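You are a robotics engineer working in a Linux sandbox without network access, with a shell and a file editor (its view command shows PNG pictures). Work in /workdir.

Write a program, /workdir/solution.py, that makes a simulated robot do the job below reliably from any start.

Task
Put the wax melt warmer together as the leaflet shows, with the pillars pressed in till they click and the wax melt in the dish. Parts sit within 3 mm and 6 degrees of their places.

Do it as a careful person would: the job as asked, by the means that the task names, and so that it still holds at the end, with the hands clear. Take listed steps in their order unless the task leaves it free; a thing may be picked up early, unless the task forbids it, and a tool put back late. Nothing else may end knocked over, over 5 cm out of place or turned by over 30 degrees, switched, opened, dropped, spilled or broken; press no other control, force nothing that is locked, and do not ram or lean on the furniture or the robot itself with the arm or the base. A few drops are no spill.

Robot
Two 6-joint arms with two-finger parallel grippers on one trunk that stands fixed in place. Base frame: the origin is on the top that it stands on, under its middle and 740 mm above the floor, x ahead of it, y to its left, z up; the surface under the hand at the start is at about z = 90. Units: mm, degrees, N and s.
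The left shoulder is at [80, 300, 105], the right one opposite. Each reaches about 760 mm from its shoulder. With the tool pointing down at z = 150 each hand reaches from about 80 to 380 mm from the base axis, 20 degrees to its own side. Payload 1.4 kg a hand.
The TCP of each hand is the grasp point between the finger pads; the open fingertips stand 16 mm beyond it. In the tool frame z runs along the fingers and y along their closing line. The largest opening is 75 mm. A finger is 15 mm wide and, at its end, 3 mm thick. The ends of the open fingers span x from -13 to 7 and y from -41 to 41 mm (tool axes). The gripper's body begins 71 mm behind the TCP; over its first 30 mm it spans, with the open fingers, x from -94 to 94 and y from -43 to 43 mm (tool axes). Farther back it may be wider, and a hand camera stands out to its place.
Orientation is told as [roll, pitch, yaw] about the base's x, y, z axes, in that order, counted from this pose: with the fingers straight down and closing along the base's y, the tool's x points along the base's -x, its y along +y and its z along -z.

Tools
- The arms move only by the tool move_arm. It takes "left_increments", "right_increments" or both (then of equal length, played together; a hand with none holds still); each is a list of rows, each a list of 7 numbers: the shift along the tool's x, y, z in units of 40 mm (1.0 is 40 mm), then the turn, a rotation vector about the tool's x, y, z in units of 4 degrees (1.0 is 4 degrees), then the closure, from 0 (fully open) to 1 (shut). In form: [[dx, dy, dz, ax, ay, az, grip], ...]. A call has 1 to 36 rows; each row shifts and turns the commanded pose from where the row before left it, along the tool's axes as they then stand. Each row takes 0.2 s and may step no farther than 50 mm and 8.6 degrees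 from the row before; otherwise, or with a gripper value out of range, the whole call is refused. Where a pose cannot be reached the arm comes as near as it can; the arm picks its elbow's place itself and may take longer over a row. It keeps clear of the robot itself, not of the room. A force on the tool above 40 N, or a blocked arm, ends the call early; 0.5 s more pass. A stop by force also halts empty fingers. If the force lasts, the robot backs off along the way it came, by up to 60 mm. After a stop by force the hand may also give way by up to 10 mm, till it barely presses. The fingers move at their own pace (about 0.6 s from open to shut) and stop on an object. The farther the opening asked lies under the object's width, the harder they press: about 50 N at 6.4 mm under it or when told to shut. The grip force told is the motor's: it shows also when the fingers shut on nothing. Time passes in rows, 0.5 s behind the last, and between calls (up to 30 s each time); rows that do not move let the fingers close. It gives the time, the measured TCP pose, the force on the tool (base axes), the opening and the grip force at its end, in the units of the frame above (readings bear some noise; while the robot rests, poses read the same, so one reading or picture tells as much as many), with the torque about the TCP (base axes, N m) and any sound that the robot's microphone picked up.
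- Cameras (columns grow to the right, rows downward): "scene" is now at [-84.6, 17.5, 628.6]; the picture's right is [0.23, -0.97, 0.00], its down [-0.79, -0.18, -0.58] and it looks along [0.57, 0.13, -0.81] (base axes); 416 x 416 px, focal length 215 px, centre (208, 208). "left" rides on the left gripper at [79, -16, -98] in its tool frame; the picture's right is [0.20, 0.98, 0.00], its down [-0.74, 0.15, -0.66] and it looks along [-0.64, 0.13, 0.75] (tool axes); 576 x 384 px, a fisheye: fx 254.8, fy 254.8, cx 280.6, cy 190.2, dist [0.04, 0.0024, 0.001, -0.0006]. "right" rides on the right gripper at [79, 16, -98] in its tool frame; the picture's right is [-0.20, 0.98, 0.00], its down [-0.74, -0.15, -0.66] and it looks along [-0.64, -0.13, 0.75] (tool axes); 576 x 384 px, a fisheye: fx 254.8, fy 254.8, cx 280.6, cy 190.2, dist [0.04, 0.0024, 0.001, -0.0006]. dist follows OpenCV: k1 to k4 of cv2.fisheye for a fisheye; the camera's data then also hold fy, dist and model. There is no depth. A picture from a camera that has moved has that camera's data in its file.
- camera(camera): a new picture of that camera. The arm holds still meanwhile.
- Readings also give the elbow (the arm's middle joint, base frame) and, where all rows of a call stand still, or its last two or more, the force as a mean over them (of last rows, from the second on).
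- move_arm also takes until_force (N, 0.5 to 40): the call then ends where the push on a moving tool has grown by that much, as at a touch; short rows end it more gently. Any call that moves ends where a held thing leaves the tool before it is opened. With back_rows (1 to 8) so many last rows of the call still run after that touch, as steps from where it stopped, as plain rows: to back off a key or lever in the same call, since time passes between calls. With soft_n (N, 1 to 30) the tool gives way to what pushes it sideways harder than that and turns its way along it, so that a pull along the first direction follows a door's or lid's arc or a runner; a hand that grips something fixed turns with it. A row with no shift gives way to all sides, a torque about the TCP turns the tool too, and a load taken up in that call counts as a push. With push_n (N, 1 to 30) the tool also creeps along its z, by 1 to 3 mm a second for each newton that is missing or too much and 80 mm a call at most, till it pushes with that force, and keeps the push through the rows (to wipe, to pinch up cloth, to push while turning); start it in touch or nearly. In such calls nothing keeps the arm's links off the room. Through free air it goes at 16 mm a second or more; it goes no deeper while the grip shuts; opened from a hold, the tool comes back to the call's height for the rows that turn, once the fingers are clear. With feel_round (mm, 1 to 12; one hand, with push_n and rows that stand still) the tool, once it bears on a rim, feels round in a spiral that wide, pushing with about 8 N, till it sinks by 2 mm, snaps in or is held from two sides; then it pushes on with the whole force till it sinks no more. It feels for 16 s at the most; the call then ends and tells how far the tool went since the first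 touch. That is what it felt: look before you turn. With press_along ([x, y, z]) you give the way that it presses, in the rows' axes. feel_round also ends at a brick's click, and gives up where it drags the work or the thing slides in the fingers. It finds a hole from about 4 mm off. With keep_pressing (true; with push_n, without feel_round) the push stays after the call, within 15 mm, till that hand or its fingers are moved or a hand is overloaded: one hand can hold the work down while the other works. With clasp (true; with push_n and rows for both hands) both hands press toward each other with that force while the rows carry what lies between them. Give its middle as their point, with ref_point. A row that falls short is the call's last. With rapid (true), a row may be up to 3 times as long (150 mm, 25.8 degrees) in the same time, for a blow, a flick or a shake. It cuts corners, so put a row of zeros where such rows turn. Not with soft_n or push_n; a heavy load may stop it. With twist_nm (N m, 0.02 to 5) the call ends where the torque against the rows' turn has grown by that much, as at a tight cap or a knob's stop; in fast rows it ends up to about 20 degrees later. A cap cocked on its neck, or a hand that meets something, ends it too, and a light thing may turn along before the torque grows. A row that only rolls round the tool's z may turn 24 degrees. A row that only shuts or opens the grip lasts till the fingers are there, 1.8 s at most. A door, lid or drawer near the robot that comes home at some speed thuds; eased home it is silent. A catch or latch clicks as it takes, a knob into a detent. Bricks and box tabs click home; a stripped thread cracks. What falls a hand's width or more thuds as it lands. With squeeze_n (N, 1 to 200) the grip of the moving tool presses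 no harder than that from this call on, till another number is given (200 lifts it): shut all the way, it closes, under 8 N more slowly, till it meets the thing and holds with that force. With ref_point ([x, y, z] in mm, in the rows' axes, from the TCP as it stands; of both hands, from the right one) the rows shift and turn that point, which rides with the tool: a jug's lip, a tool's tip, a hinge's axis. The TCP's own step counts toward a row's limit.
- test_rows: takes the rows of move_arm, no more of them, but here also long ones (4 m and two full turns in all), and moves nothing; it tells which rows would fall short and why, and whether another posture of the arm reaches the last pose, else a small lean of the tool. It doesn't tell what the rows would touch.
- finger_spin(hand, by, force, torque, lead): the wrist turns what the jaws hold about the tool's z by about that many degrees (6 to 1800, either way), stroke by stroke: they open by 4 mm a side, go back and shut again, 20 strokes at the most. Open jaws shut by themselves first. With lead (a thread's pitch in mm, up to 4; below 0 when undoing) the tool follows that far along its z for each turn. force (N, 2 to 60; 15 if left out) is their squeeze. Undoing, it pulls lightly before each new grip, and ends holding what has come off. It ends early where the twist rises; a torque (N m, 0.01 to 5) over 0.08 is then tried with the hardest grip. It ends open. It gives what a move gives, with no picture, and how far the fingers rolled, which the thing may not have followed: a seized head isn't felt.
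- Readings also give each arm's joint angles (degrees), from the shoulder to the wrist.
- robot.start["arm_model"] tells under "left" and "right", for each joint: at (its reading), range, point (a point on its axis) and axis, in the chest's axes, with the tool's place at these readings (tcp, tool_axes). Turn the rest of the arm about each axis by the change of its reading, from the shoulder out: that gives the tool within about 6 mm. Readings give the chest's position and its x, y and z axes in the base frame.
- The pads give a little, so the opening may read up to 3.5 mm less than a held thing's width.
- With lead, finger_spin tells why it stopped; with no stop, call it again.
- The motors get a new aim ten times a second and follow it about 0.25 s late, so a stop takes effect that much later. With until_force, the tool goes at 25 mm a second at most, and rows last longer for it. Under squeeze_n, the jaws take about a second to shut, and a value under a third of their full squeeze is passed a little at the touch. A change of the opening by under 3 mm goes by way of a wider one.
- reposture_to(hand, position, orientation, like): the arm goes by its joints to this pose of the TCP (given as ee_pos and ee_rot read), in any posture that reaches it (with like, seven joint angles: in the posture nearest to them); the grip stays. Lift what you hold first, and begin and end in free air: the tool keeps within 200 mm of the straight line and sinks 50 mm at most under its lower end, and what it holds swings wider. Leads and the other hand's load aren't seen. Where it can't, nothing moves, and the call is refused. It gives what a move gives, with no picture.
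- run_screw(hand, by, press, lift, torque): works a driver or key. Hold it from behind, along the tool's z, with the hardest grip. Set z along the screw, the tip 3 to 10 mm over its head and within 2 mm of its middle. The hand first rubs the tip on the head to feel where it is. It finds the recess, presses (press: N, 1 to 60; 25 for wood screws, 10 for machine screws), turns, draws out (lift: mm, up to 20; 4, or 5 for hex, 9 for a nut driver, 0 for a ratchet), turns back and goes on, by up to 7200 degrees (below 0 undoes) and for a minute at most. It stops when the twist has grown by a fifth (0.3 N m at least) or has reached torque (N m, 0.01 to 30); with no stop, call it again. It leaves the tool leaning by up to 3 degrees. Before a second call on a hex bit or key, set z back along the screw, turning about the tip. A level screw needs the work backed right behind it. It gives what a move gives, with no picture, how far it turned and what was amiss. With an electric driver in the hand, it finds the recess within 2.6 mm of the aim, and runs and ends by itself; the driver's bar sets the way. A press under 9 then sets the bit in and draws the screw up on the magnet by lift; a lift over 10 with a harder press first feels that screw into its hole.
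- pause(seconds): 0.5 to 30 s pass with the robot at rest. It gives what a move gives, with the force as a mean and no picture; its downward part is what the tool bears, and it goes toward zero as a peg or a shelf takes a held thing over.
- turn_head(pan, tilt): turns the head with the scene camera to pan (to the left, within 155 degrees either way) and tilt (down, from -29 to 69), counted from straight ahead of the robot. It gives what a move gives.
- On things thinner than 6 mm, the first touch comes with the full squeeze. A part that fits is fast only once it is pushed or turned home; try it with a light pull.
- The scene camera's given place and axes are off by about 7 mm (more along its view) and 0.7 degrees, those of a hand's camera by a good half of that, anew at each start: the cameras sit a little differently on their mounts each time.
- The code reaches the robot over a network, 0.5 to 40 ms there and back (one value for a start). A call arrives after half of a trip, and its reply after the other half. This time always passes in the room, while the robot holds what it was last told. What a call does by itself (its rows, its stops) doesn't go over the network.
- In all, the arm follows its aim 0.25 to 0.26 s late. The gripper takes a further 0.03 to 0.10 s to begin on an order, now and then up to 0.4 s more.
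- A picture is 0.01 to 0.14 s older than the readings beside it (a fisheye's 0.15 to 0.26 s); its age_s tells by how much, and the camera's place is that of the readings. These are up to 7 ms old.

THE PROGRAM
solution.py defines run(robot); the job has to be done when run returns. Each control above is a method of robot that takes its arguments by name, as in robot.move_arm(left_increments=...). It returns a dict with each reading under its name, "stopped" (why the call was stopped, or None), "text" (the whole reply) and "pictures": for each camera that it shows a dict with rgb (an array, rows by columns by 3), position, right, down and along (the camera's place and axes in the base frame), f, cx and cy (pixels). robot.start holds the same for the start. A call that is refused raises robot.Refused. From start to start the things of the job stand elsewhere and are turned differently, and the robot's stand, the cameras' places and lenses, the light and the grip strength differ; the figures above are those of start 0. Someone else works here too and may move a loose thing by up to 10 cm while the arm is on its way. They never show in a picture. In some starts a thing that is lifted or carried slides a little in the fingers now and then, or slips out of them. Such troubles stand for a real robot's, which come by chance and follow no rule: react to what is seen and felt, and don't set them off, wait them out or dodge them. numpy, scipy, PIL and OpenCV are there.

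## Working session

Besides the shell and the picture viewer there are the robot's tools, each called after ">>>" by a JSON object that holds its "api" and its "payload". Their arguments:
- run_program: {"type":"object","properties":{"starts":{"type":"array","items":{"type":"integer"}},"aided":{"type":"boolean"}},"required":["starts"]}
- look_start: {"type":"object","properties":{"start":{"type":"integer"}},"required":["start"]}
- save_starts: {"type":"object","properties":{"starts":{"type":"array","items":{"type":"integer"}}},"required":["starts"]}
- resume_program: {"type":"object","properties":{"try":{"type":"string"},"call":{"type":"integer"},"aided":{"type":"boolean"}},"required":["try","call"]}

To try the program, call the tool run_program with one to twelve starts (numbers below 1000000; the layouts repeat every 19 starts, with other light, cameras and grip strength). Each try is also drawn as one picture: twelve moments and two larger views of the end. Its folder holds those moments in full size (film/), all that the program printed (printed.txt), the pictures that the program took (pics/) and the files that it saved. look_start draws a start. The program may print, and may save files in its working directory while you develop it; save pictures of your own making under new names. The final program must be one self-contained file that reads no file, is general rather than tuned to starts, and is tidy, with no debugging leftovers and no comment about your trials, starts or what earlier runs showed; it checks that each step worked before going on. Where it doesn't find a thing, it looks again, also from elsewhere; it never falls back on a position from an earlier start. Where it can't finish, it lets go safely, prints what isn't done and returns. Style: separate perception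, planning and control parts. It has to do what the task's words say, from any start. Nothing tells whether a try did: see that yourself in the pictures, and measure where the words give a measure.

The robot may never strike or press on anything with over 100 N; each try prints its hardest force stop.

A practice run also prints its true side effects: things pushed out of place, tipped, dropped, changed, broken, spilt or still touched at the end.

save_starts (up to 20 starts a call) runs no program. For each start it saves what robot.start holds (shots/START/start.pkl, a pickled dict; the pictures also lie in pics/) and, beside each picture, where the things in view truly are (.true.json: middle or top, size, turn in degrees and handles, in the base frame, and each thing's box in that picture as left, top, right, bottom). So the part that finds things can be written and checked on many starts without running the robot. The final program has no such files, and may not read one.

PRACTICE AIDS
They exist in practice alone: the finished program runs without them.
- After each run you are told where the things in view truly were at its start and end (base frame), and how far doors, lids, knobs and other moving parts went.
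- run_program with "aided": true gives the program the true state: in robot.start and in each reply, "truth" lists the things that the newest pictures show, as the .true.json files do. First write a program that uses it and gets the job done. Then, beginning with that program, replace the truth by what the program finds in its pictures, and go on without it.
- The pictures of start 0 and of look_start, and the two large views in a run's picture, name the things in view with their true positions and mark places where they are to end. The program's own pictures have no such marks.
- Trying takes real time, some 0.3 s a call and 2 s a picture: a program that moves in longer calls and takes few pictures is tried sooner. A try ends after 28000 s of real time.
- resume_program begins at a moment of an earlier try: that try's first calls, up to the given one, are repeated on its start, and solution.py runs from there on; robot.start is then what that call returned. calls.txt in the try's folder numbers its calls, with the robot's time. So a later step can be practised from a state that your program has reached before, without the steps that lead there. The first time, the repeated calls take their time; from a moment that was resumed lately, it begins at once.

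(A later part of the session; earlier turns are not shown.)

```bash
cd /workdir; cat src/a_*.py src/b_*.py src/c_*.py
```

```text
"""Assembles the wax melt warmer: tealight, three pillars, ring, dish, wax melt.

Lengths are in mm and angles in degrees; poses are 4x4 matrices. The table top is z = 0.
The file runs from geometry over perception and planning to control and the job itself.
"""
import itertools
from contextlib import suppress
from dataclasses import dataclass
from types import SimpleNamespace

import cv2
import numpy as np
from scipy.linalg import block_diag
from scipy.spatial.transform import Rotation


# ======================================================================================
# Geometry
# ======================================================================================

def pose(position=(0.0, 0.0, 0.0), rotation=None):
    matrix = np.eye(4)
    matrix[:3, 3] = position
    if rotation is not None:
        matrix[:3, :3] = rotation
    return matrix


def turn(axis, angle):
    """Rotation matrix about the x (0), y (1) or z (2) axis."""
    c, s = np.cos(np.radians(angle)), np.sin(np.radians(angle))
    i, j = (axis + 1) % 3, (axis + 2) % 3
    matrix = np.eye(3)
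    matrix[i, i], matrix[i, j], matrix[j, i], matrix[j, j] = c, -s, s, c
    return matrix


def upright(x, y, z=0.0, yaw=0.0):
    return pose((x, y, z), turn(2, yaw))


def inverse(matrix):
    return pose(-matrix[:3, :3].T @ matrix[:3, 3], matrix[:3, :3].T)


def apply(matrix, points):
    return np.asarray(points, float) @ matrix[:3, :3].T + matrix[:3, 3]


def step_pose(step):
    """Pose of a step given as a shift and a rotation vector."""
    return pose(step[:3], cv2.Rodrigues(np.radians(np.asarray(step[3:], float)))[0])


def step_between(start, end):
    """The shift and rotation vector, in the axes of start, that lead to end."""
    change = inverse(start) @ end
    return np.r_[change[:3, 3], Rotation.from_matrix(change[:3, :3]).as_rotvec(degrees=True)]


def adjoint(matrix):
    """Carries small steps from a pose's own axes into the frame that the pose is given in."""
    carry = np.zeros((6, 6))
    carry[:3, :3] = carry[3:, 3:] = matrix[:3, :3]
    carry[:3, 3:] = np.radians(np.cross(matrix[:3, 3], matrix[:3, :3].T).T)
    return carry


def shifted(matrix, shift):
    return pose(matrix[:3, 3] + shift, matrix[:3, :3])


def raised(matrix, height):
    return shifted(matrix, (0.0, 0.0, height))


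def backed(tool, distance):
    return shifted(tool, -distance * tool[:3, 2])


def unit(vectors):
    vectors = np.asarray(vectors, float)
    return vectors / (np.linalg.norm(vectors, axis=-1, keepdims=True) + 1e-12)


def bearing(vector):
    return float(np.degrees(np.arctan2(vector[1], vector[0])))


def direction(angle):
    angle = np.radians(angle)
    return np.stack([np.cos(angle), np.sin(angle), np.zeros_like(angle)], -1)


def wrap(angle, period=360.0):
    return (angle + period / 2) % period - period / 2


def square_grid(reach, spacing):
    line = np.arange(-int(reach / spacing), int(reach / spacing) + 1) * spacing
    return np.stack(np.meshgrid(line, line, 0.0), -1).reshape(-1, 3)


def tilt_of(matrix):
    return float(np.degrees(np.arccos(np.clip(matrix[2, 2], -1, 1))))


def is_lying(matrix):
    return 45.0 < tilt_of(matrix) < 135.0


def spun_like(matrix, other):
    """A pose turned about its own z axis to lie as near as it can to another one."""
    change = matrix[:3, :3].T @ other[:3, :3]
    return matrix @ upright(0, 0, 0, bearing((change[0, 0] + change[1, 1], change[1, 0] - change[0, 1])))


def squaring(line, normal):
    """The least rotation that makes a line square to a normal."""
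    return step_pose(np.r_[0, 0, 0, unit(np.cross(normal, line)) * np.degrees(np.arcsin(np.clip(line @ normal, -1, 1)))])[:3, :3]


class Solid:
    """A convex body, bounded by planes: a point is inside where normal . point <= offset."""

    def __init__(self, normals, offsets):
        length = np.linalg.norm(np.asarray(normals, float), axis=1)
        self.normals = np.asarray(normals, float) / length[:, None]
        self.offsets = np.asarray(offsets, float) / length

    @classmethod
    def box(cls, low, high):
        return cls(np.r_[np.eye(3), -np.eye(3)], np.r_[high, np.negative(low)])

    @classmethod
    def cylinder(cls, radius, bottom, top):
        sides = 20 if radius > 20 else 10
        normals = np.r_[direction(np.arange(sides) * 360.0 / sides), [[0, 0, 1], [0, 0, -1]]]
        return cls(normals, np.r_[np.full(sides, radius), top, -bottom])

    def placed(self, where):
        normals = self.normals @ where[:3, :3].T
        return Solid(normals, self.offsets + normals @ where[:3, 3])

    def distance(self, points):
        """A lower bound of the points' distance from the body, negative inside it."""
        return (points @ self.normals.T - self.offsets).max(-1)

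    def hides(self, eye, points, margin):
        """Tells for each point whether its line of sight passes through the grown body."""
        room = self.offsets + margin - self.normals @ eye
        rate = (points - eye) @ self.normals.T
        crossing = room / np.where(np.abs(rate) < 1e-9, 1e-9, rate)
        enters = np.where(rate <= -1e-9, crossing, 0.0).max(-1)
        leaves = np.where(rate > -1e-9, crossing, 1.0).min(-1)
        return np.maximum(enters, 0.0) < np.minimum(leaves, 1.0)


class Cup(Solid):
    """A body with a round hollow of some depth, whose mouth lies in the xy plane of a pose."""

    def __init__(self, body, mouth, radius, depth):
        super().__init__(body.normals, body.offsets)
        self.mouth, self.radius, self.depth = mouth, radius, depth

    def placed(self, where):
        return Cup(super().placed(where), where @ self.mouth, self.radius, self.depth)

    def distance(self, points):
        local = apply(inverse(self.mouth), points)
        hollow = np.minimum(self.radius - np.hypot(local[..., 0], local[..., 1]), local[..., 2] + self.depth)
        return np.maximum(super().distance(points), hollow)

    def hides(self, eye, points, margin):
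        near, far = apply(inverse(self.mouth), eye), apply(inverse(self.mouth), points)
        crossing = near + (far - near) * (near[2] / (near[2] - far[:, 2:] + 1e-9))
        through = np.maximum(np.hypot(crossing[:, 0], crossing[:, 1]), np.hypot(far[:, 0], far[:, 1])) < self.radius - margin
        return super().hides(eye, points, margin) & ~(through & (far[:, 2] > -self.depth - 2.0))


def hidden(eye, points, solids, margin):
    result = np.zeros(len(points), bool)
    for solid in solids:
        result |= solid.hides(eye, points, margin)
    return result


# ======================================================================================
# The arms: kinematics and the shape of a hand
# ======================================================================================

SIDES = {"left": 1.0, "right": -1.0}
POINTING_DOWN = np.diag([-1.0, 1.0, -1.0])
UPPER_ARM, FOREARM, WRIST_LINK = 264.0, (245.0, 60.0), 74.0
WRIST_TO_TCP = np.array([44.0, 0.0, 166.3])
JOINT_LOW = np.array([-140.0, -82.0, 26.0, -84.0, 10.0, -112.0])
JOINT_HIGH = np.array([165.0, 112.0, 170.0, 85.0, 170.0, 112.0])
FULL_OPENING = 75.0


def shoulder(side):
    """Where the arm's first, upright axis passes the height of its second one."""
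    return np.array([60.0, 300.0 * SIDES[side], 105.0])


def arm_chain(side, joints):
    """The tool's pose, and a point and the direction of each joint's axis."""
    sign = SIDES[side]
    links = ((2, -sign, 0, (20, 0, 0)), (1, 1, 0, (0, 0, UPPER_ARM)),
             (1, 1, 90, (FOREARM[0], 0, FOREARM[1])), (1, 1, 90, (0, 0, -WRIST_LINK)),
             (0, sign, 90, (0, 0, 0)), (2, sign, 0, (0, 0, 0)))
    point, rotation, points, axes = shoulder(side), np.eye(3), [], []
    for angle, (axis, sense, zero, link) in zip(joints, links):
        points.append(point)
        axes.append(sense * rotation[:, axis])
        rotation = rotation @ turn(axis, sense * (angle - zero))
        point = point + rotation @ link
    rotation = rotation @ POINTING_DOWN
    return pose(point + rotation @ WRIST_TO_TCP, rotation), np.array(points), np.array(axes)


def forward(side, joints):
    return arm_chain(side, joints)[0]


def joints_for(side, tool):
    """The elbow-up joint angles for a tool pose; a pose too far away gives a straight elbow."""
    sign = SIDES[side]
    wrist = tool[:3, 3] - tool[:3, :3] @ WRIST_TO_TCP - shoulder(side)
    azimuth = bearing(wrist)
    local = turn(2, -azimuth) @ tool[:3, :3] @ POINTING_DOWN
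    lean = np.arctan2(local[0, 2], local[2, 2])
    swing = np.degrees(np.arcsin(np.clip(-local[1, 2], -1, 1)))
    roll = np.degrees(np.arctan2(local[1, 0], local[1, 1]))
    out = np.hypot(wrist[0], wrist[1]) - 20.0 + WRIST_LINK * np.sin(lean)
    up = wrist[2] + WRIST_LINK * np.cos(lean)
    fore = np.hypot(*FOREARM)
    bend = np.arccos(np.clip((out ** 2 + up ** 2 - UPPER_ARM ** 2 - fore ** 2)
                             / (2 * UPPER_ARM * fore), -1, 1))
    rise = np.arctan2(up, out) + np.arctan2(fore * np.sin(bend), UPPER_ARM + fore * np.cos(bend))
    second = 90.0 - np.degrees(rise)
    third = np.degrees(bend + np.arctan2(FOREARM[1], FOREARM[0]))
    fourth = np.degrees(lean) + 180.0 - second - third
    return np.array([-sign * azimuth, second, third, fourth, 90.0 + sign * swing, sign * roll])


def hand_rotation(heading, pitch):
    """Fingers down, closing on a level line, and tipped by pitch toward heading."""
    return turn(2, heading) @ turn(1, -pitch) @ POINTING_DOWN


def hand_solids(opening):
    """The two fingers and the gripper's body, in the tool frame."""
    solids = [Solid.box((-94, -66, -260), (14, 66, -60))]
    for sign in (-1, 1):
        finger = Solid([(0, -sign, 0), (1, 0, 0.04), (0, 0, 1), (0, 0, -1), (-1, 0, 0.81), (0, sign, 0.3)],
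                       [0.0, 8.0, 16.5, 70.0, 17.5, 7.2])
        solids.append(finger.placed(pose((0, sign * opening / 2, 0))))
    return solids


def link_solids(side, joints):
    """The upper arm, the forearm and the wrist, in the base frame."""
    points = arm_chain(side, joints)[1]
    across = direction(90.0 - SIDES[side] * joints[0])
    solids = []
    for start, end, half in ((points[1], points[2], 42.0), (points[2], points[3], 55.0), (points[3], points[4], 40.0)):
        along = unit(end - start)
        link = Solid.box((-20.0, -half, -half), (np.linalg.norm(end - start) + half, half, half))
        solids.append(link.placed(pose(start, np.c_[along, across, np.cross(along, across)])))
    return solids


FIXED_SOLIDS = [Solid.cylinder(55.0, 0.0, 60.0), Solid.cylinder(30.0, 0.0, 250.0)] + [
    solid.placed(upright(*shoulder(side)[:2])) for side in SIDES
    for solid in (Solid.cylinder(55.0, 0.0, 140.0), Solid.box((-43.0, -107.0, 0.0), (43.0, 107.0, 25.0)))]


# ======================================================================================
# Perception: pictures, the outlines of the parts, and fitting the one to the other
# ======================================================================================

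TABLE_LEVEL = 190.0
# Weights of red, green, blue and warmth (red beyond blue) that give a value which is higher outside
# an edge than inside it. The last number is 1 where it may be either way round.
DARK = np.array([1 / 3, 1 / 3, 1 / 3, 0.0, 0.0])
EITHER = np.array([1 / 3, 1 / 3, 1 / 3, 0.0, 1.0])
WARM = np.array([0.0, 0.0, 0.0, -1.0, 0.0])
BRASS = np.array([0.0, -0.75, 1.0, 0.0, 0.0])
CREAM = np.array([-1.0, -0.4, 0.4, 0.0, 0.0])
PURPLE = np.array([-0.35, 1.0, -0.5, 0.0, 0.0])
WOOD = np.array([-0.8, 0.0, 1.0, 0.0, 0.0])
WEIGHTS, TWO_WAY = slice(9, 13), 13


class View:
    """One picture with its lens, balanced so that the table is a neutral grey.

    pose is where its camera is believed to be, and blockers are the robot's solids in its frame.
    """

    def __init__(self, picture):
        self.focal = picture["f"]
        self.centre = np.array([picture["cx"], picture["cy"]], float)
        self.distortion = picture["dist"] if picture.get("model") == "fisheye" else None
        left, _, right = np.linalg.svd(np.c_[picture["right"], picture["down"], picture["along"]])
        self.told_pose = pose(picture["position"], left @ right)
        self.pose, self.camera, self.joints, self.fingers, self.blockers = self.told_pose, None, None, [], []
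        self.image = np.asarray(picture["rgb"], np.float32)
        self.lit = cv2.erode((cv2.blur(self.image.max(2), (5, 5)) > 9).astype(np.uint8), np.ones((5, 5)),
                             borderValue=0)
        self.image = self.image * (TABLE_LEVEL / self._table_colour()).astype(np.float32)
        self.image = np.dstack([self.image, np.maximum(self.image[..., 0] - self.image[..., 2], 0.0)])
        self._blur, self._slopes = None, None

    def _table_colour(self):
        grid = np.stack(np.meshgrid(np.arange(100, 600, 10), np.arange(-200, 450, 10), 0), -1)
        pixels = self.project(apply(inverse(self.told_pose), grid.reshape(-1, 3)))
        pixels = pixels[self.shows(pixels)]
        colours = self.colours(pixels) if len(pixels) > 50 else self.image[self.lit > 0]
        colours = colours[np.ptp(colours, axis=1) <= 0.25 * colours.max(1)]
        level = colours.mean(1)
        low, high = np.percentile(level, (45, 80))
        return colours[(level >= low) & (level <= high)].mean(0)

    def project(self, points):
        """Pixels of points given in the camera's frame."""
        across = np.hypot(points[..., 0], points[..., 1]) + 1e-9
        if self.distortion is None:
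            radius = across / np.maximum(points[..., 2], 1e-3)
        else:
            angle = np.arctan2(across, points[..., 2])
            square, k = np.minimum(angle * angle, 2.5), self.distortion
            radius = angle * (1 + square * (k[0] + square * (k[1] + square * (k[2] + square * k[3]))))
        return self.centre + self.focal * points[..., :2] * (radius / across)[..., None]

    def pixels(self, points):
        """Pixels of points given in the base frame."""
        return self.project(apply(inverse(self.pose), points))

    def blockers_placed(self):
        return [solid.placed(self.pose) for solid in self.blockers]

    def shows(self, pixels):
        return self._sample(self.lit, pixels, cv2.INTER_NEAREST) > 0

    def channels(self, pixels):
        return self._sample(self.image, pixels, cv2.INTER_LINEAR)

    def colours(self, pixels):
        return self.channels(pixels)[..., :3]

    def bare(self, pixels):
        """Tells which pixels look like the table, in light or shade."""
        colours = self.colours(pixels)
        level = colours.mean(-1)
        return (level > 0.5 * TABLE_LEVEL) & (np.ptp(colours, axis=-1) < 0.13 * level)

    def busy(self, points, radius):
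        """Tells which points of the base frame have clear edges within about a radius of them."""
        steps = cv2.morphologyEx(self.image[..., :3], cv2.MORPH_GRADIENT, np.ones((3, 3))).max(2) > 18.0
        away = cv2.distanceTransform((~steps).astype(np.uint8), cv2.DIST_L2, 3)
        away = self._sample(away, self.pixels(points), cv2.INTER_LINEAR)
< truncated lines 364-488 >
        pixels, normals = edge_normals(view, turned[0] + positions[chunk, None].astype(np.float32), *turned[1:])
        across, down = [(slope * rows[:, WEIGHTS].astype(np.float32)).sum(-1) for slope in view.slopes(pixels, blur)]
        square = across * normals[..., 0] + down * normals[..., 1]
        size = np.hypot(across, down) + 1e-6
        agreement = (square / size) ** 3 * size / (size + 10.0)
        agreement = np.where(rows[:, TWO_WAY] > 0, 1.3 * np.abs(agreement) - 0.3, agreement)
        scores.append((agreement * view.shows(pixels)).mean(1))
    return np.concatenate(scores)


def find_edges(view, rows, reach):
    """Looks along each normal for the nearest clear edge: its pixel, the normal, and its contrast."""
    pixels, normals = edge_normals(view, rows[:, :3], rows[:, 3:6], rows[:, 6:9])
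    along = np.c_[-normals[:, 1], normals[:, 0]]
    offsets = np.arange(-reach - 1.25, reach + 1.26, 0.5)
    line = pixels[:, None] + normals[:, None] * offsets[:, None]
    profile = sum((view.channels(line + k * along[:, None]) * rows[:, None, WEIGHTS]).sum(-1) for k in (-1, 0, 1)) / 3
    rise = (profile[:, 3:] + profile[:, 2:-1] - profile[:, 1:-2] - profile[:, :-3]) / 2
    rise = np.where(rows[:, TWO_WAY, None] > 0, np.abs(rise), rise)
    middles = (offsets[3:] + offsets[:-3])[1:-1] / 2
    before, here, after = rise[:, :-2], rise[:, 1:-1], rise[:, 2:]
    peaks = np.where((here >= before) & (here >= after), here, 0.0)
    best = np.argmax(peaks * np.exp(-0.5 * (middles / reach) ** 2), 1)
    pick = np.arange(len(rows)), best
    curve = np.minimum(before[pick] - 2 * here[pick] + after[pick], -1e-6)
    offset = middles[best] + 0.5 * np.clip(0.5 * (before[pick] - after[pick]) / curve, -1, 1)
    return pixels + normals * offset[:, None], normals, peaks[pick]


class Fit:
    """Fits the pose of a shape in the camera's frame to the edges in a view.

    edges_at gives the shape's visible edge rows for a pose. The fit starts at start and is held to
    expected by covariance, which is told as a step in the shape's own axes.
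    """

    NOISE, HALO = 0.45, 0.2
    VAGUE = np.diag(np.array([50.0, 50.0, 50.0, 20.0, 20.0, 20.0]) ** -2)

    def __init__(self, view, edges_at, expected, covariance, start=None, reaches=(5, 4, 3, 2, 2), tolerance=1.0):
        self.pose = expected if start is None else start
        self.covariance, self.share, self.count, self.surprise = covariance, 0.0, 0, 0.0
        prior = np.zeros((7, 7))
        prior[:6, :6], prior[6, 6] = np.linalg.inv(covariance), self.HALO ** -2
        halo = 0.0
        for reach in reaches:
            rows = edges_at(self.pose)
            if len(rows) >= 8:
                rows = rows[view.shows(view.project(apply(self.pose, rows[:, :3])))]
            if len(rows) < 8:
                return
            found, normals, contrast = find_edges(view, moved_edges(self.pose, rows), reach)
            trust = np.clip((contrast - 2.0) / 10.0, 0.0, 1.0)
            # Blur lets the bright side of an edge spread a little; the fit allows for that.
            spread = np.sign(rows[:, WEIGHTS][:, :3].sum(1)) * (1.0 - rows[:, TWO_WAY])

            def misfit(where):
                return ((view.project(apply(where, rows[:, :3])) - found) * normals).sum(1) + halo * spread

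            for _ in range(3):
                error = misfit(self.pose)
                slope = np.c_[np.array([misfit(self.pose @ step_pose(0.01 * axis)) - error
                                        for axis in np.eye(6)]).T / 0.01, spread]
                weight = trust / (1 + (error / max(0.4 * tolerance ** 2, (reach - 1) / 3)) ** 2) / self.NOISE ** 2
                normal = slope.T @ (slope * weight[:, None]) + prior
                pull = prior @ np.r_[step_between(expected, self.pose), halo]
                step = -np.linalg.solve(normal, slope.T @ (weight * error) + pull)
                self.pose, halo = self.pose @ step_pose(step[:6]), halo + step[6]
        self.rows, self.error = rows, misfit(self.pose)
        self.matched = (np.abs(self.error) < tolerance) & (contrast > 3.0)
        self.count, self.share = int(self.matched.sum()), float(self.matched.mean())
        self.covariance = np.linalg.inv(normal)[:6, :6]
        departure = step_between(expected, self.pose)
        self.surprise = float(np.sqrt(departure @ prior[:6, :6] @ departure))
        # What the picture says without the expectation: a step from the fitted pose, and its covariance.
        self.own_covariance = np.linalg.inv(np.linalg.inv(self.covariance) - prior[:6, :6] + self.VAGUE)
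        self.own_step = self.own_covariance @ prior[:6, :6] @ departure


# ======================================================================================
# Perception: the shapes of the things. Each frame has its origin under the thing's middle.
# ======================================================================================

HOLE_CIRCLE = 43.4
HOLES = direction(np.array([90.0, 210.0, 330.0])) * HOLE_CIRCLE
FAR_SIDE, NEAR_SIDE = (-1.0, -0.02), (0.25, 1.0)
NEAR = 230.0


class Shape:
    """What a kind of thing looks like.

    period is the yaw after which it looks the same, or None if it is round. A search tries places that
    lie spacing apart, at each of turns, and where the top has the tint, if one is given; its views may
    disagree by slack. An edge counts as met within tolerance pixels. A part that can tumble is a stack
    of sections in a colour, is searched for at each of tilts, and may be the same either way up.
    """

    name, radius, height, period = "", 0.0, 0.0, None
    spacing, turns, tint, lever, slack, least_merit, tolerance = 3.0, (0.0,), None, 0.0, 5.0, 0.4, 1.0
    sections, colour, tilts, reversible = (), EITHER, (), False

    @property
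    def middle(self):
        return np.array([0.0, 0.0, self.height / 2])

    @property
    def flip(self):
        return pose(2 * self.middle, turn(1, 180.0))

    def points(self):
        """Points on the surface of a part."""
        count = int(np.clip(self.radius * 0.7, 8, 32))
        around = direction(np.arange(count) * 360.0 / count)
        return np.vstack([around * radius + (0, 0, height) for outer, bottom, top in self.sections
                          for radius in np.arange(outer, outer / 4, -14.0)
                          for height in np.linspace(bottom, top, int((top - bottom) / 14) + 2)])

    def lowest(self, where):
        return float(apply(where, self.points())[:, 2].min())

    def at_rest(self, where):
        """The nearest pose in which it stands or lies on the table."""
        tilt = 90.0 * round(tilt_of(where) / 90.0) if self.sections else 0.0
        if tilt == 90.0:
            rotation = turn(2, bearing(where[:3, 2])) @ turn(1, tilt)
        else:
            rotation = turn(2, bearing(where[:3, 1]) - 90.0) @ turn(1, tilt)
        middle = np.r_[apply(where, self.middle)[:2], self.radius if tilt == 90.0 else self.height / 2]
        return pose(middle, rotation) @ pose(-self.middle)

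    def solid(self):
        return Solid.cylinder(self.radius, 0.0, self.height)

    def cover(self):
        """The solid by which it hides other things."""
        return self.solid()

    def outline(self, eye):
        """The edges by which it is searched for."""
        raise NotImplementedError

    def marks(self, eye):
        """The edges that tell its yaw."""
        return np.zeros((0, 14))

    def close_up(self, eye):
        """The edges that are fitted from near by."""
        return self.outline(eye)

    def edges(self, eye, tumbled=False):
        if self.reversible and eye[2] < self.height / 2:
            return moved_edges(self.flip, self.edges(apply(self.flip, eye)))
        if self.sections and eye[2] < self.height + 0.15 * np.hypot(*eye[:2]):
            return stack_edges(eye, self.sections, self.colour)
        return np.vstack([self.close_up(eye) if np.linalg.norm(eye) < NEAR else self.outline(eye), self.marks(eye)])


class Base(Shape):
    name, radius, height, period = "slate base", 58.0, 22.0, 120.0
    spacing, slack, least_merit = 4.0, 10.0, 0.33

    def outline(self, eye):
        return np.vstack([outline_edges(eye, self.radius, 0.0, self.height, DARK),
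                          rim_edges(eye, self.radius, self.height, -DARK, NEAR_SIDE),
                          rim_edges(eye, 20.7, self.height, DARK, FAR_SIDE)])

    def marks(self, eye):
        return np.vstack([rim_edges(eye, 5.9, self.height, DARK, centre=hole) for hole in HOLES])


class Ring(Shape):
    name, radius, height, period, spacing, slack = "dish ring", 54.0, 9.0, 120.0, 4.0, 20.0
    sections, colour, tilts, reversible = ((54.0, 0.0, 9.0),), DARK, (0, 14, 28, 45, 62, 80), True
    bore = 25.0

    def outline(self, eye):
        return np.vstack([outline_edges(eye, self.radius, 0.0, self.height, DARK),
                          rim_edges(eye, self.bore, 0.0, -DARK, FAR_SIDE),
                          rim_edges(eye, self.bore, self.height, -DARK, NEAR_SIDE)])

    def close_up(self, eye):
        return np.vstack([outline_edges(eye, self.radius, 0.0, self.height, EITHER),
                          rim_edges(eye, self.bore, self.height, DARK, FAR_SIDE),
                          rim_edges(eye, self.bore, self.height, EITHER, NEAR_SIDE)])

    def marks(self, eye):
        return np.vstack([rim_edges(eye, 5.3, self.height, DARK, centre=hole, count=18) for hole in HOLES])


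class Tealight(Shape):
    name, radius, height, least_merit = "tealight", 19.0, 16.0, 0.52
    sections, tilts = ((19.0, 0.0, 16.0),), (0, 25, 55, 90, 125, 155, 180)

    def outline(self, eye):
        return rim_edges(eye, 18.7, self.height, CREAM)

    def close_up(self, eye):
        return np.vstack([rim_edges(eye, 18.4, self.height, 2.0 * WARM),
                          outline_edges(eye, self.radius, 0.4, self.height, EITHER)])


class Dish(Shape):
    name, radius, height, spacing, least_merit, tolerance = "melt dish", 29.0, 32.0, 2.5, 0.27, 1.25
    sections, tilts = ((24.0, 0.0, 10.6), (29.2, 10.6, 31.8)), (0, 20, 40, 65, 90, 120, 155, 180)
    bore, floor = 26.1, 15.5

    def solid(self):
        return Cup(super().solid(), pose((0.0, 0.0, self.height)), self.bore, self.height - self.floor)

    def outline(self, eye):
        blur = max(np.linalg.norm(eye) / 170.0 - 2.0, 0.0)
        return np.vstack([rim_edges(eye, 25.0 - blur, self.height, DARK, (-1.0, 0.15)),
                          rim_edges(eye, self.radius + blur, self.height, -DARK)])

    def close_up(self, eye):
        near = (0.1, 1.0)
        return np.vstack([rim_edges(eye, 26.3, 31.1, DARK, (-1.0, 0.0), count=40),
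                          rim_edges(eye, 29.3, 31.5, EITHER, FAR_SIDE, count=26),
                          rim_edges(eye, 26.0, 31.5, DARK, near, count=26),
                          rim_edges(eye, 29.2, 31.8, -DARK, near),
                          rim_edges(eye, 29.35, 10.55, EITHER, (0.02, 1.0)),
                          wall_edges(eye, 29.2, 13.0, 27.0, EITHER)])


class Melt(Shape):
    name, radius, height, tint, tolerance = "wax melt", 14.5, 19.0, PURPLE, 1.4
    sections, colour, tilts, reversible = ((14.4, 0.6, 18.4),), PURPLE, (0, 30, 60, 90), True

    def outline(self, eye):
        return np.vstack([rim_edges(eye, 13.8, self.height, PURPLE, FAR_SIDE, count=40),
                          rim_edges(eye, 13.4, 0.0, PURPLE, (0.02, 1.0), count=40),
                          wall_edges(eye, 14.0, 3.0, 18.0, PURPLE)])

    def close_up(self, eye):
        return np.vstack([rim_edges(eye, 14.3, 17.8, PURPLE, FAR_SIDE, count=40),
                          rim_edges(eye, 14.3, 1.2, PURPLE, (0.02, 1.0), count=40),
                          wall_edges(eye, 14.7, 2.0, 17.0, PURPLE)])


class Pillar(Shape):
    name, radius, height = "brass pillar", 7.5, 98.0
    spigot, shoulder = 11.0, 89.0
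    sections = ((4.8, 0.0, spigot), (7.5, spigot, shoulder), (3.5, shoulder, 95.5), (2.2, 95.5, 98.0))
    colour, tint, tilts = BRASS, BRASS, (0, 20, 45, 70, 90, 110, 135, 160)

    def edges(self, eye, tumbled=False):
        return stack_edges(eye, self.sections, self.colour) if tumbled else super().edges(eye)

    def cover(self):
        return Solid.cylinder(self.radius, 0.0, self.shoulder)

    def outline(self, eye):
        return np.vstack([wall_edges(eye, self.radius, self.spigot + 2, self.shoulder - 1, BRASS),
                          rim_edges(eye, self.radius, self.shoulder, BRASS, FAR_SIDE)])

    def close_up(self, eye):
        slant = np.hypot(*eye[:2]) / np.linalg.norm(eye)
        return np.vstack([wall_edges(eye, self.radius, self.spigot + 2, self.shoulder - 1, BRASS),
                          rim_edges(eye, self.radius, self.shoulder, WARM, (-0.7 * slant, 0.0), count=36),
                          rim_edges(eye, self.radius, self.spigot - 0.3, WARM, (0.0, 0.6 * slant), count=36),
                          rim_edges(eye, 4.8, 0.0, WARM, (0.3 * slant, 1.0), count=30),
                          rim_edges(eye, self.radius, 88.3, EITHER, (0.35 * slant, 1.0), count=26),
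                          rim_edges(eye, 1.9, self.height, EITHER, (-1.0, -0.3 * slant), count=14),
                          rim_edges(eye, 1.9, self.height, WARM, (-1.0, -0.3 * slant), count=12)])


class Rack(Shape):
    name, radius, height, period = "pillar rack", 74.0, 22.0, 180.0
    spacing, turns, tint, slack = 6.0, np.arange(0.0, 180.0, 7.5), WOOD, 10.0
    corners = ((-70.0, -25.0, 0.0), (70.0, 25.0, 22.0))
    slots = [pose((along, 0.0, 11.0)) for along in (-45.0, 0.0, 45.0)]

    def solid(self):
        return Solid.box(*self.corners)

    def outline(self, eye):
        return box_edges(eye, *self.corners, WOOD)


class Leaflet(Shape):
    """A sheet that leans back toward +y. The origin lies under the middle of its last picture."""

    name, radius, height, period = "leaflet", 60.0, 60.0, 360.0
    spacing, turns, tint, lever = 4.0, np.arange(10.0, 171.0, 2.0), PURPLE, 200.0
    sheet = pose((-150.0, -30.4, 0.0), turn(0, 63.0))
    # The dark ovals of its print: across and up the sheet, and the two half widths.
    ovals = ((-151, 190, 46, 31), (-51, 182, 46, 31), (151, 221, 28, 18), (49, 100, 40, 23),
             (48, 42, 44, 28), (150, 67, 45, 45))

    def solid(self):
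        behind = -self.sheet[:3, 2]
        box = Solid.box((-360.0, -31.0, 0.0), (60.0, 165.0, 266.0))
        return Solid(np.vstack([box.normals, -behind]), np.r_[box.offsets, -behind @ self.sheet[:3, 3]])

    def outline(self, eye):
        around = direction(np.arange(0.0, 360.0, 20.0))
        rows = [edge_rows(around * (wide, tall, 0) + (across, up, 0), np.cross((0, 0, 1), around / (wide, tall, 1)) * wide,
                          around, DARK) for across, up, wide, tall in self.ovals]
        return moved_edges(self.sheet, np.vstack(rows))


BASE, RING, TEALIGHT, DISH, MELT = Base(), Ring(), Tealight(), Dish(), Melt()
PILLAR, RACK, LEAFLET = Pillar(), Rack(), Leaflet()
```

```bash
cd /workdir; sed -n 85,215p src/b_*.py
```

```text
        steps = cv2.morphologyEx(self.image[..., :3], cv2.MORPH_GRADIENT, np.ones((3, 3))).max(2) > 18.0
        away = cv2.distanceTransform((~steps).astype(np.uint8), cv2.DIST_L2, 3)
        away = self._sample(away, self.pixels(points), cv2.INTER_LINEAR)
        return away < 0.7 * radius * self.focal / np.linalg.norm(points - self.pose[:3, 3], axis=1)

    def slopes(self, pixels, blur):
        """The colour steps across the picture's columns and rows, at a given scale."""
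        if blur != self._blur:
            soft = cv2.GaussianBlur(self.image, (0, 0), blur)
            gain = np.hypot(blur, 0.9) * 2.5 / 8
            self._blur, self._slopes = blur, [cv2.Sobel(soft, -1, dx, 1 - dx, scale=gain) for dx in (1, 0)]
        return [self._sample(image, pixels, cv2.INTER_LINEAR) for image in self._slopes]

    @staticmethod
    def _sample(image, pixels, how):
        count = pixels.size // 2
        places = np.zeros((count // 256 + 1, 256, 2), np.float32)
        places.reshape(-1, 2)[:count] = np.clip(pixels, -9, 9999).reshape(-1, 2)
        values = cv2.remap(image, places, None, how).reshape(-1, *image.shape[2:])
        return values[:count].reshape(pixels.shape[:-1] + image.shape[2:])


def edge_rows(points, tangents, outward, colour, keep=None):
    """Edge points as rows of: position, tangent, outward direction, colour weights."""
    rows = np.hstack([np.broadcast_to(part, (len(points), np.shape(part)[-1]))
                      for part in (points, tangents, outward, colour)])
    return rows if keep is None else rows[keep]


def moved_edges(where, rows):
    rotation = where[:3, :3].T
    return np.c_[apply(where, rows[:, :3]), rows[:, 3:6] @ rotation, rows[:, 6:9] @ rotation, rows[:, 9:]]


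def rim_edges(eye, radius, height, colour, facing=(-1.0, 1.0), centre=(0.0, 0.0, 0.0), count=None):
    """Points of a level circle, where the wall under it faces the eye by a cosine in facing."""
    count = count or int(np.clip(radius * 2.0, 14, 84))
    outward = direction((np.arange(count) + 0.5) * 360.0 / count)
    points = outward * radius + centre + (0, 0, height)
    cosine = (unit(eye - points) * outward).sum(1)
    return edge_rows(points, np.cross((0, 0, 1), outward), outward, colour,
                     (cosine >= facing[0]) & (cosine < facing[1]))


def line_edges(start, end, outward, colour, spacing=3.5):
    start, end = np.asarray(start, float), np.asarray(end, float)
    count = max(int(np.linalg.norm(end - start) / spacing), 1)
    return edge_rows(start + np.outer((np.arange(count) + 0.5) / count, end - start),
                     unit(end - start), outward, colour)


def wall_edges(eye, radius, bottom, top, colour, spacing=3.5):
    """The two straight sides of an upright cylinder as the eye sees them."""
    spread = np.degrees(np.arccos(min(radius / (np.hypot(*eye[:2]) + 1e-9), 1.0)))
    sides = direction(bearing(eye) + np.array([-spread, spread]))
    rows = np.vstack([line_edges(side * radius + (0, 0, bottom), side * radius + (0, 0, top), side, colour, spacing)
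                      for side in sides])
    return rows if np.hypot(*eye[:2]) > radius + 0.3 * abs(eye[2] - top) else rows[:0]


def outline_edges(eye, radius, bottom, top, colour):
    """The whole silhouette of an upright cylinder."""
    far, near = (-1.0, -0.02), (0.02, 1.0)
    return np.vstack([rim_edges(eye, radius, top, colour, far if eye[2] > top else near),
                      rim_edges(eye, radius, bottom, colour, far if eye[2] < bottom else near),
                      wall_edges(eye, radius, bottom, top, colour)])


def stack_edges(eye, sections, colour):
    """The silhouette, from any side, of cylinders on one axis. Each is given by its radius, bottom and top."""
    solids, rows = [Solid.cylinder(*section) for section in sections], []
    side = 0.3 * np.hypot(*eye[:2]) / np.linalg.norm(eye)
    for k, (radius, bottom, top) in enumerate(sections):
        own = [wall_edges(eye, radius, bottom + 1.0, top - 1.0, colour, np.clip((top - bottom) / 6.0, 1.5, 3.5))]
        for end, sign in ((bottom, -1.0), (top, 1.0)):
            facing = (-1.0, -side) if sign * (eye[2] - end) > 0 else (side, 1.0)
            own.append(rim_edges(eye, radius, end, colour, facing, count=int(np.clip(radius * 2.5, 20, 84))))
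            own[-1][:, 8] = sign
        own = np.vstack(own)
        rows.append(own[~hidden(eye, 2 * own[:, :3] - eye, solids[:k] + solids[k + 1:], 0.2)])
    return np.vstack(rows)


def box_edges(eye, low, high, colour):
    """The silhouette of a box."""
    bounds, axes, rows = np.array([low, high], float), np.eye(3), []
    for axis, first, second in itertools.product(range(3), (0, 1), (0, 1)):
        faces = (((axis + 1) % 3, first), ((axis + 2) % 3, second))
        if sum((eye[k] - bounds[end, k]) * (end - 0.5) > 0 for k, end in faces) == 1:
            corner = sum(axes[k] * bounds[end, k] for k, end in faces)
            outward = unit(sum(axes[k] * (end - 0.5) for k, end in faces))
            rows.append(line_edges(corner + axes[axis] * (low[axis] + 3), corner + axes[axis] * (high[axis] - 3),
                                   outward, colour, 5.0))
    return np.vstack(rows)


def finger_edges(eye, opening):
    """The silhouette of the fingers' ends, in the tool frame."""
    back = ((7.02, 2.13, 17.01), (7.49, 7.01, -12.75), (8.01, 19.83, -44.87))
    pad = ((4.81, 0.0, 15.56), (-5.54, 0.0, 14.29), (-25.58, 0.0, -10.4))
    rows = []
    for sign in (-1, 1):
        for corners, outward in ((back, sign), (pad, -sign)):
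            if corners is pad and sign * eye[1] > opening / 2 - 6:
                continue
            corners = np.array(corners) * (1, sign, 1) + (0, sign * opening / 2, 0)
            for start, end in zip(corners, corners[1:]):
                margin = 0.12 * (end - start)
                rows.append(line_edges(start + margin, end - margin, (0, outward, 0), DARK, 2.0))
    return np.vstack(rows)


def edge_normals(view, points, tangents, outward):
    """Pixels of edge points given in the camera's frame, and their outward normals there."""
    pixels = view.project(points)
    along = unit(view.project(points + 0.3 * tangents) - pixels)
    normals = np.stack([-along[..., 1], along[..., 0]], -1)
    side = np.sign(((view.project(points + 0.3 * outward) - pixels) * normals).sum(-1))
    return pixels, normals * side[..., None]


def edge_scores(view, rows, rotations, positions, blur):
    """How well the edges meet the picture, from -1 to 1, for many poses in the camera's frame."""
    scores = []
    for first in range(0, len(positions), 4000):
        chunk = slice(first, first + 4000)
        turned = [np.einsum("gij,nj->gni", rotations[chunk].astype(np.float32),
                            rows[:, k:k + 3].astype(np.float32), optimize=True) for k in (0, 3, 6)]
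        pixels, normals = edge_normals(view, turned[0] + positions[chunk, None].astype(np.float32), *turned[1:])
        across, down = [(slope * rows[:, WEIGHTS].astype(np.float32)).sum(-1) for slope in view.slopes(pixels, blur)]
        square = across * normals[..., 0] + down * normals[..., 1]
```

```bash
cd /workdir; cat src/d_*.py
```

```text
# ======================================================================================
# Perception: learning from the pictures how far the robot's readings are off
# ======================================================================================

class Unknowns:
    """Some numbers to be estimated, each expected to be zero within its spread."""

    def __init__(self, spread):
        self.spread = np.asarray(spread, float)
        self.values = np.zeros(len(self.spread))


class Spot(Unknowns):
    """The place where a thing has been for some pictures: at rest on the table, or else in any pose."""

    def __init__(self, shape, guess, spread=40.0, resting=True):
        self.guess, spin = shape.at_rest(guess) if resting else guess, 10.0 if shape.period else 1.0
        if not resting:
            super().__init__((spread, spread, spread, 10.0, 10.0, spin))
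        elif is_lying(self.guess):
            super().__init__((0.05, spread, spread, 10.0, 0.03, spin))
        else:
            super().__init__((spread, spread, 0.05, 0.03, 0.03, spin))

    @property
    def pose(self):
        return self.guess @ step_pose(self.values)


class SceneCamera(Unknowns):
    """The head's camera sits a little differently than told."""

    NOISE = np.diag(np.array([1.5, 1.5, 4.0, 0.15, 0.15, 0.15]) ** 2)

    def __init__(self):
        super().__init__((6.0, 6.0, 10.0, 1.0, 1.0, 0.8))

    def place(self, view):
        """The camera's pose, its slopes over the unknowns, and its scatter from picture to picture."""
        return view.told_pose @ step_pose(self.values), np.eye(6), self.NOISE


class ArmModel(Unknowns):
    """An arm as it truly is: its footing, joint offsets, sag under its weight, and camera mount."""

    FOOTING, OFFSETS, SAG, MOUNT = slice(0, 6), slice(6, 12), slice(12, 18), slice(18, 24)
    PLAY = np.array([0.13, 0.06, 0.06, 0.08, 0.08, 0.15])
    NOISE = np.diag(np.array([0.3, 0.3, 0.5, 0.1, 0.1, 0.1]) ** 2)

    def __init__(self, side, told_mount):
        super().__init__(np.r_[3.0, 3.0, 2.0, 0.4, 1.5, 0.3, np.full(6, 2.0),
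                               0.01, 0.4, 1.0, 1.2, 1.0, 0.01, 2.5, 2.7, 5.0, 0.25, 0.25, 0.3])
        self.side, self.told_mount, self.refused = side, told_mount, []

    def balks_at(self, tool):
        """Tells whether the robot has refused to go to a pose much like this one."""
        return any(np.linalg.norm(step_between(tool, other) / np.repeat((30.0, 20.0), 3)) < 1.0 for other in self.refused)

    @property
    def mount(self):
        return self.told_mount @ step_pose(self.values[self.MOUNT])

    @property
    def footing(self):
        return pose(shoulder(self.side)) @ step_pose(self.values[self.FOOTING]) @ pose(-shoulder(self.side))

    @staticmethod
    def _levers(joints):
        """Roughly how much of the arm's weight bears on each joint."""
        upper, fore, hand, swing = np.sin(np.radians(
            [joints[1], joints[1] + joints[2] - 14.0, joints[1:4].sum() - 180.0, joints[4] - 90.0]))
        return np.array([0.0, upper + fore, fore, hand, swing, 0.0])

    def _bend(self, joints):
        return self.values[self.OFFSETS] + self.values[self.SAG] * self._levers(joints)

    def tool(self, joints):
        """Where the tool truly is at these told joint angles."""
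        return self.footing @ forward(self.side, joints + self._bend(joints))

    def joints(self, tool):
        """The told joint angles at which the tool is truly at this pose."""
        true = joints_for(self.side, inverse(self.footing) @ tool)
        return true - self._bend(true - self._bend(true))

    def place(self, view):
        """The camera's pose, its slopes over the unknowns, and its scatter from picture to picture."""
        tool, points, axes = arm_chain(self.side, view.joints + self._bend(view.joints))
        camera = tool @ self.mount
        carry = adjoint(inverse(camera))
        turns = carry @ np.c_[np.radians(np.cross(points, axes)), axes].T
        slopes = np.c_[carry @ adjoint(pose(shoulder(self.side))), turns, turns * self._levers(view.joints), np.eye(6)]
        return self.footing @ camera, slopes, (turns * self.PLAY ** 2) @ turns.T + self.NOISE


class Calibration:
    """A robust least-squares estimate of the cameras' errors and the things' spots from all sightings."""

    FINGER_NOISE = np.diag(np.array([0.4, 0.4, 0.8, 0.2, 0.2, 0.2]) ** 2)

    def __init__(self, cameras):
        self.sightings, self.columns, self.covariance = [], {}, np.zeros((0, 0))
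        for camera in cameras:
            self._enrol(camera)

    def _enrol(self, unknowns):
        first = len(self.covariance)
        self.columns[unknowns] = slice(first, first + len(unknowns.spread))
        self.covariance = block_diag(self.covariance, np.diag(unknowns.spread ** 2))

    def _predict(self, view, spot):
        """A spot's pose in the camera's frame, its slopes over all unknowns, and its scatter.

        With no spot it is the pose of the camera's own hand.
        """
        slopes = np.zeros((6, len(self.covariance)))
        if spot is None:
            seen = inverse(view.camera.mount)
            slopes[:, self.columns[view.camera]][:, ArmModel.MOUNT] = -adjoint(inverse(seen))
            return seen, slopes, self.FINGER_NOISE
        camera, camera_slopes, scatter = view.camera.place(view)
        seen = inverse(camera) @ spot.pose
        carry = adjoint(inverse(seen))
        slopes[:, self.columns[view.camera]] = -carry @ camera_slopes
        if spot in self.columns:
            slopes[:, self.columns[spot]] = np.eye(6)
        return seen, slopes, carry @ scatter @ carry.T

    def expect(self, view, spot):
        """Where a spot should be seen in the camera's frame, and the covariance of that."""
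        seen, slopes, scatter = self._predict(view, spot)
        if spot is not None and spot not in self.columns:
            scatter = scatter + np.diag(spot.spread ** 2)
        return seen, slopes @ self.covariance @ slopes.T + scatter

    def add(self, view, spot, fit):
        if spot is not None and spot not in self.columns:
            self._enrol(spot)
        stamp = SimpleNamespace(camera=view.camera, joints=view.joints, told_pose=view.told_pose)
        self.sightings.append((stamp, spot, fit.pose, fit.own_step, 3.0 * fit.own_covariance))
        for newest in (self.sightings[-1], None):
            self._improve(newest)

    def _improve(self, trusted):
        values = np.concatenate([unknowns.values for unknowns in self.columns])
        normal = np.diag(np.concatenate([unknowns.spread for unknowns in self.columns]) ** -2)
        pull = normal @ values
        for sighting in self.sightings:
            view, spot, fitted, step, covariance = sighting
            seen, slopes, scatter = self._predict(view, spot)
            error = step_between(fitted, seen) - step
            weight = np.linalg.inv(covariance + scatter)
            if sighting is not trusted:
                weight = weight / (1.0 + error @ weight @ error / 15.0)
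            normal += slopes.T @ weight @ slopes
            pull += slopes.T @ weight @ error
        self.covariance = np.linalg.inv(normal)
        values -= self.covariance @ pull
        for unknowns, columns in self.columns.items():
            unknowns.values = values[columns]
```

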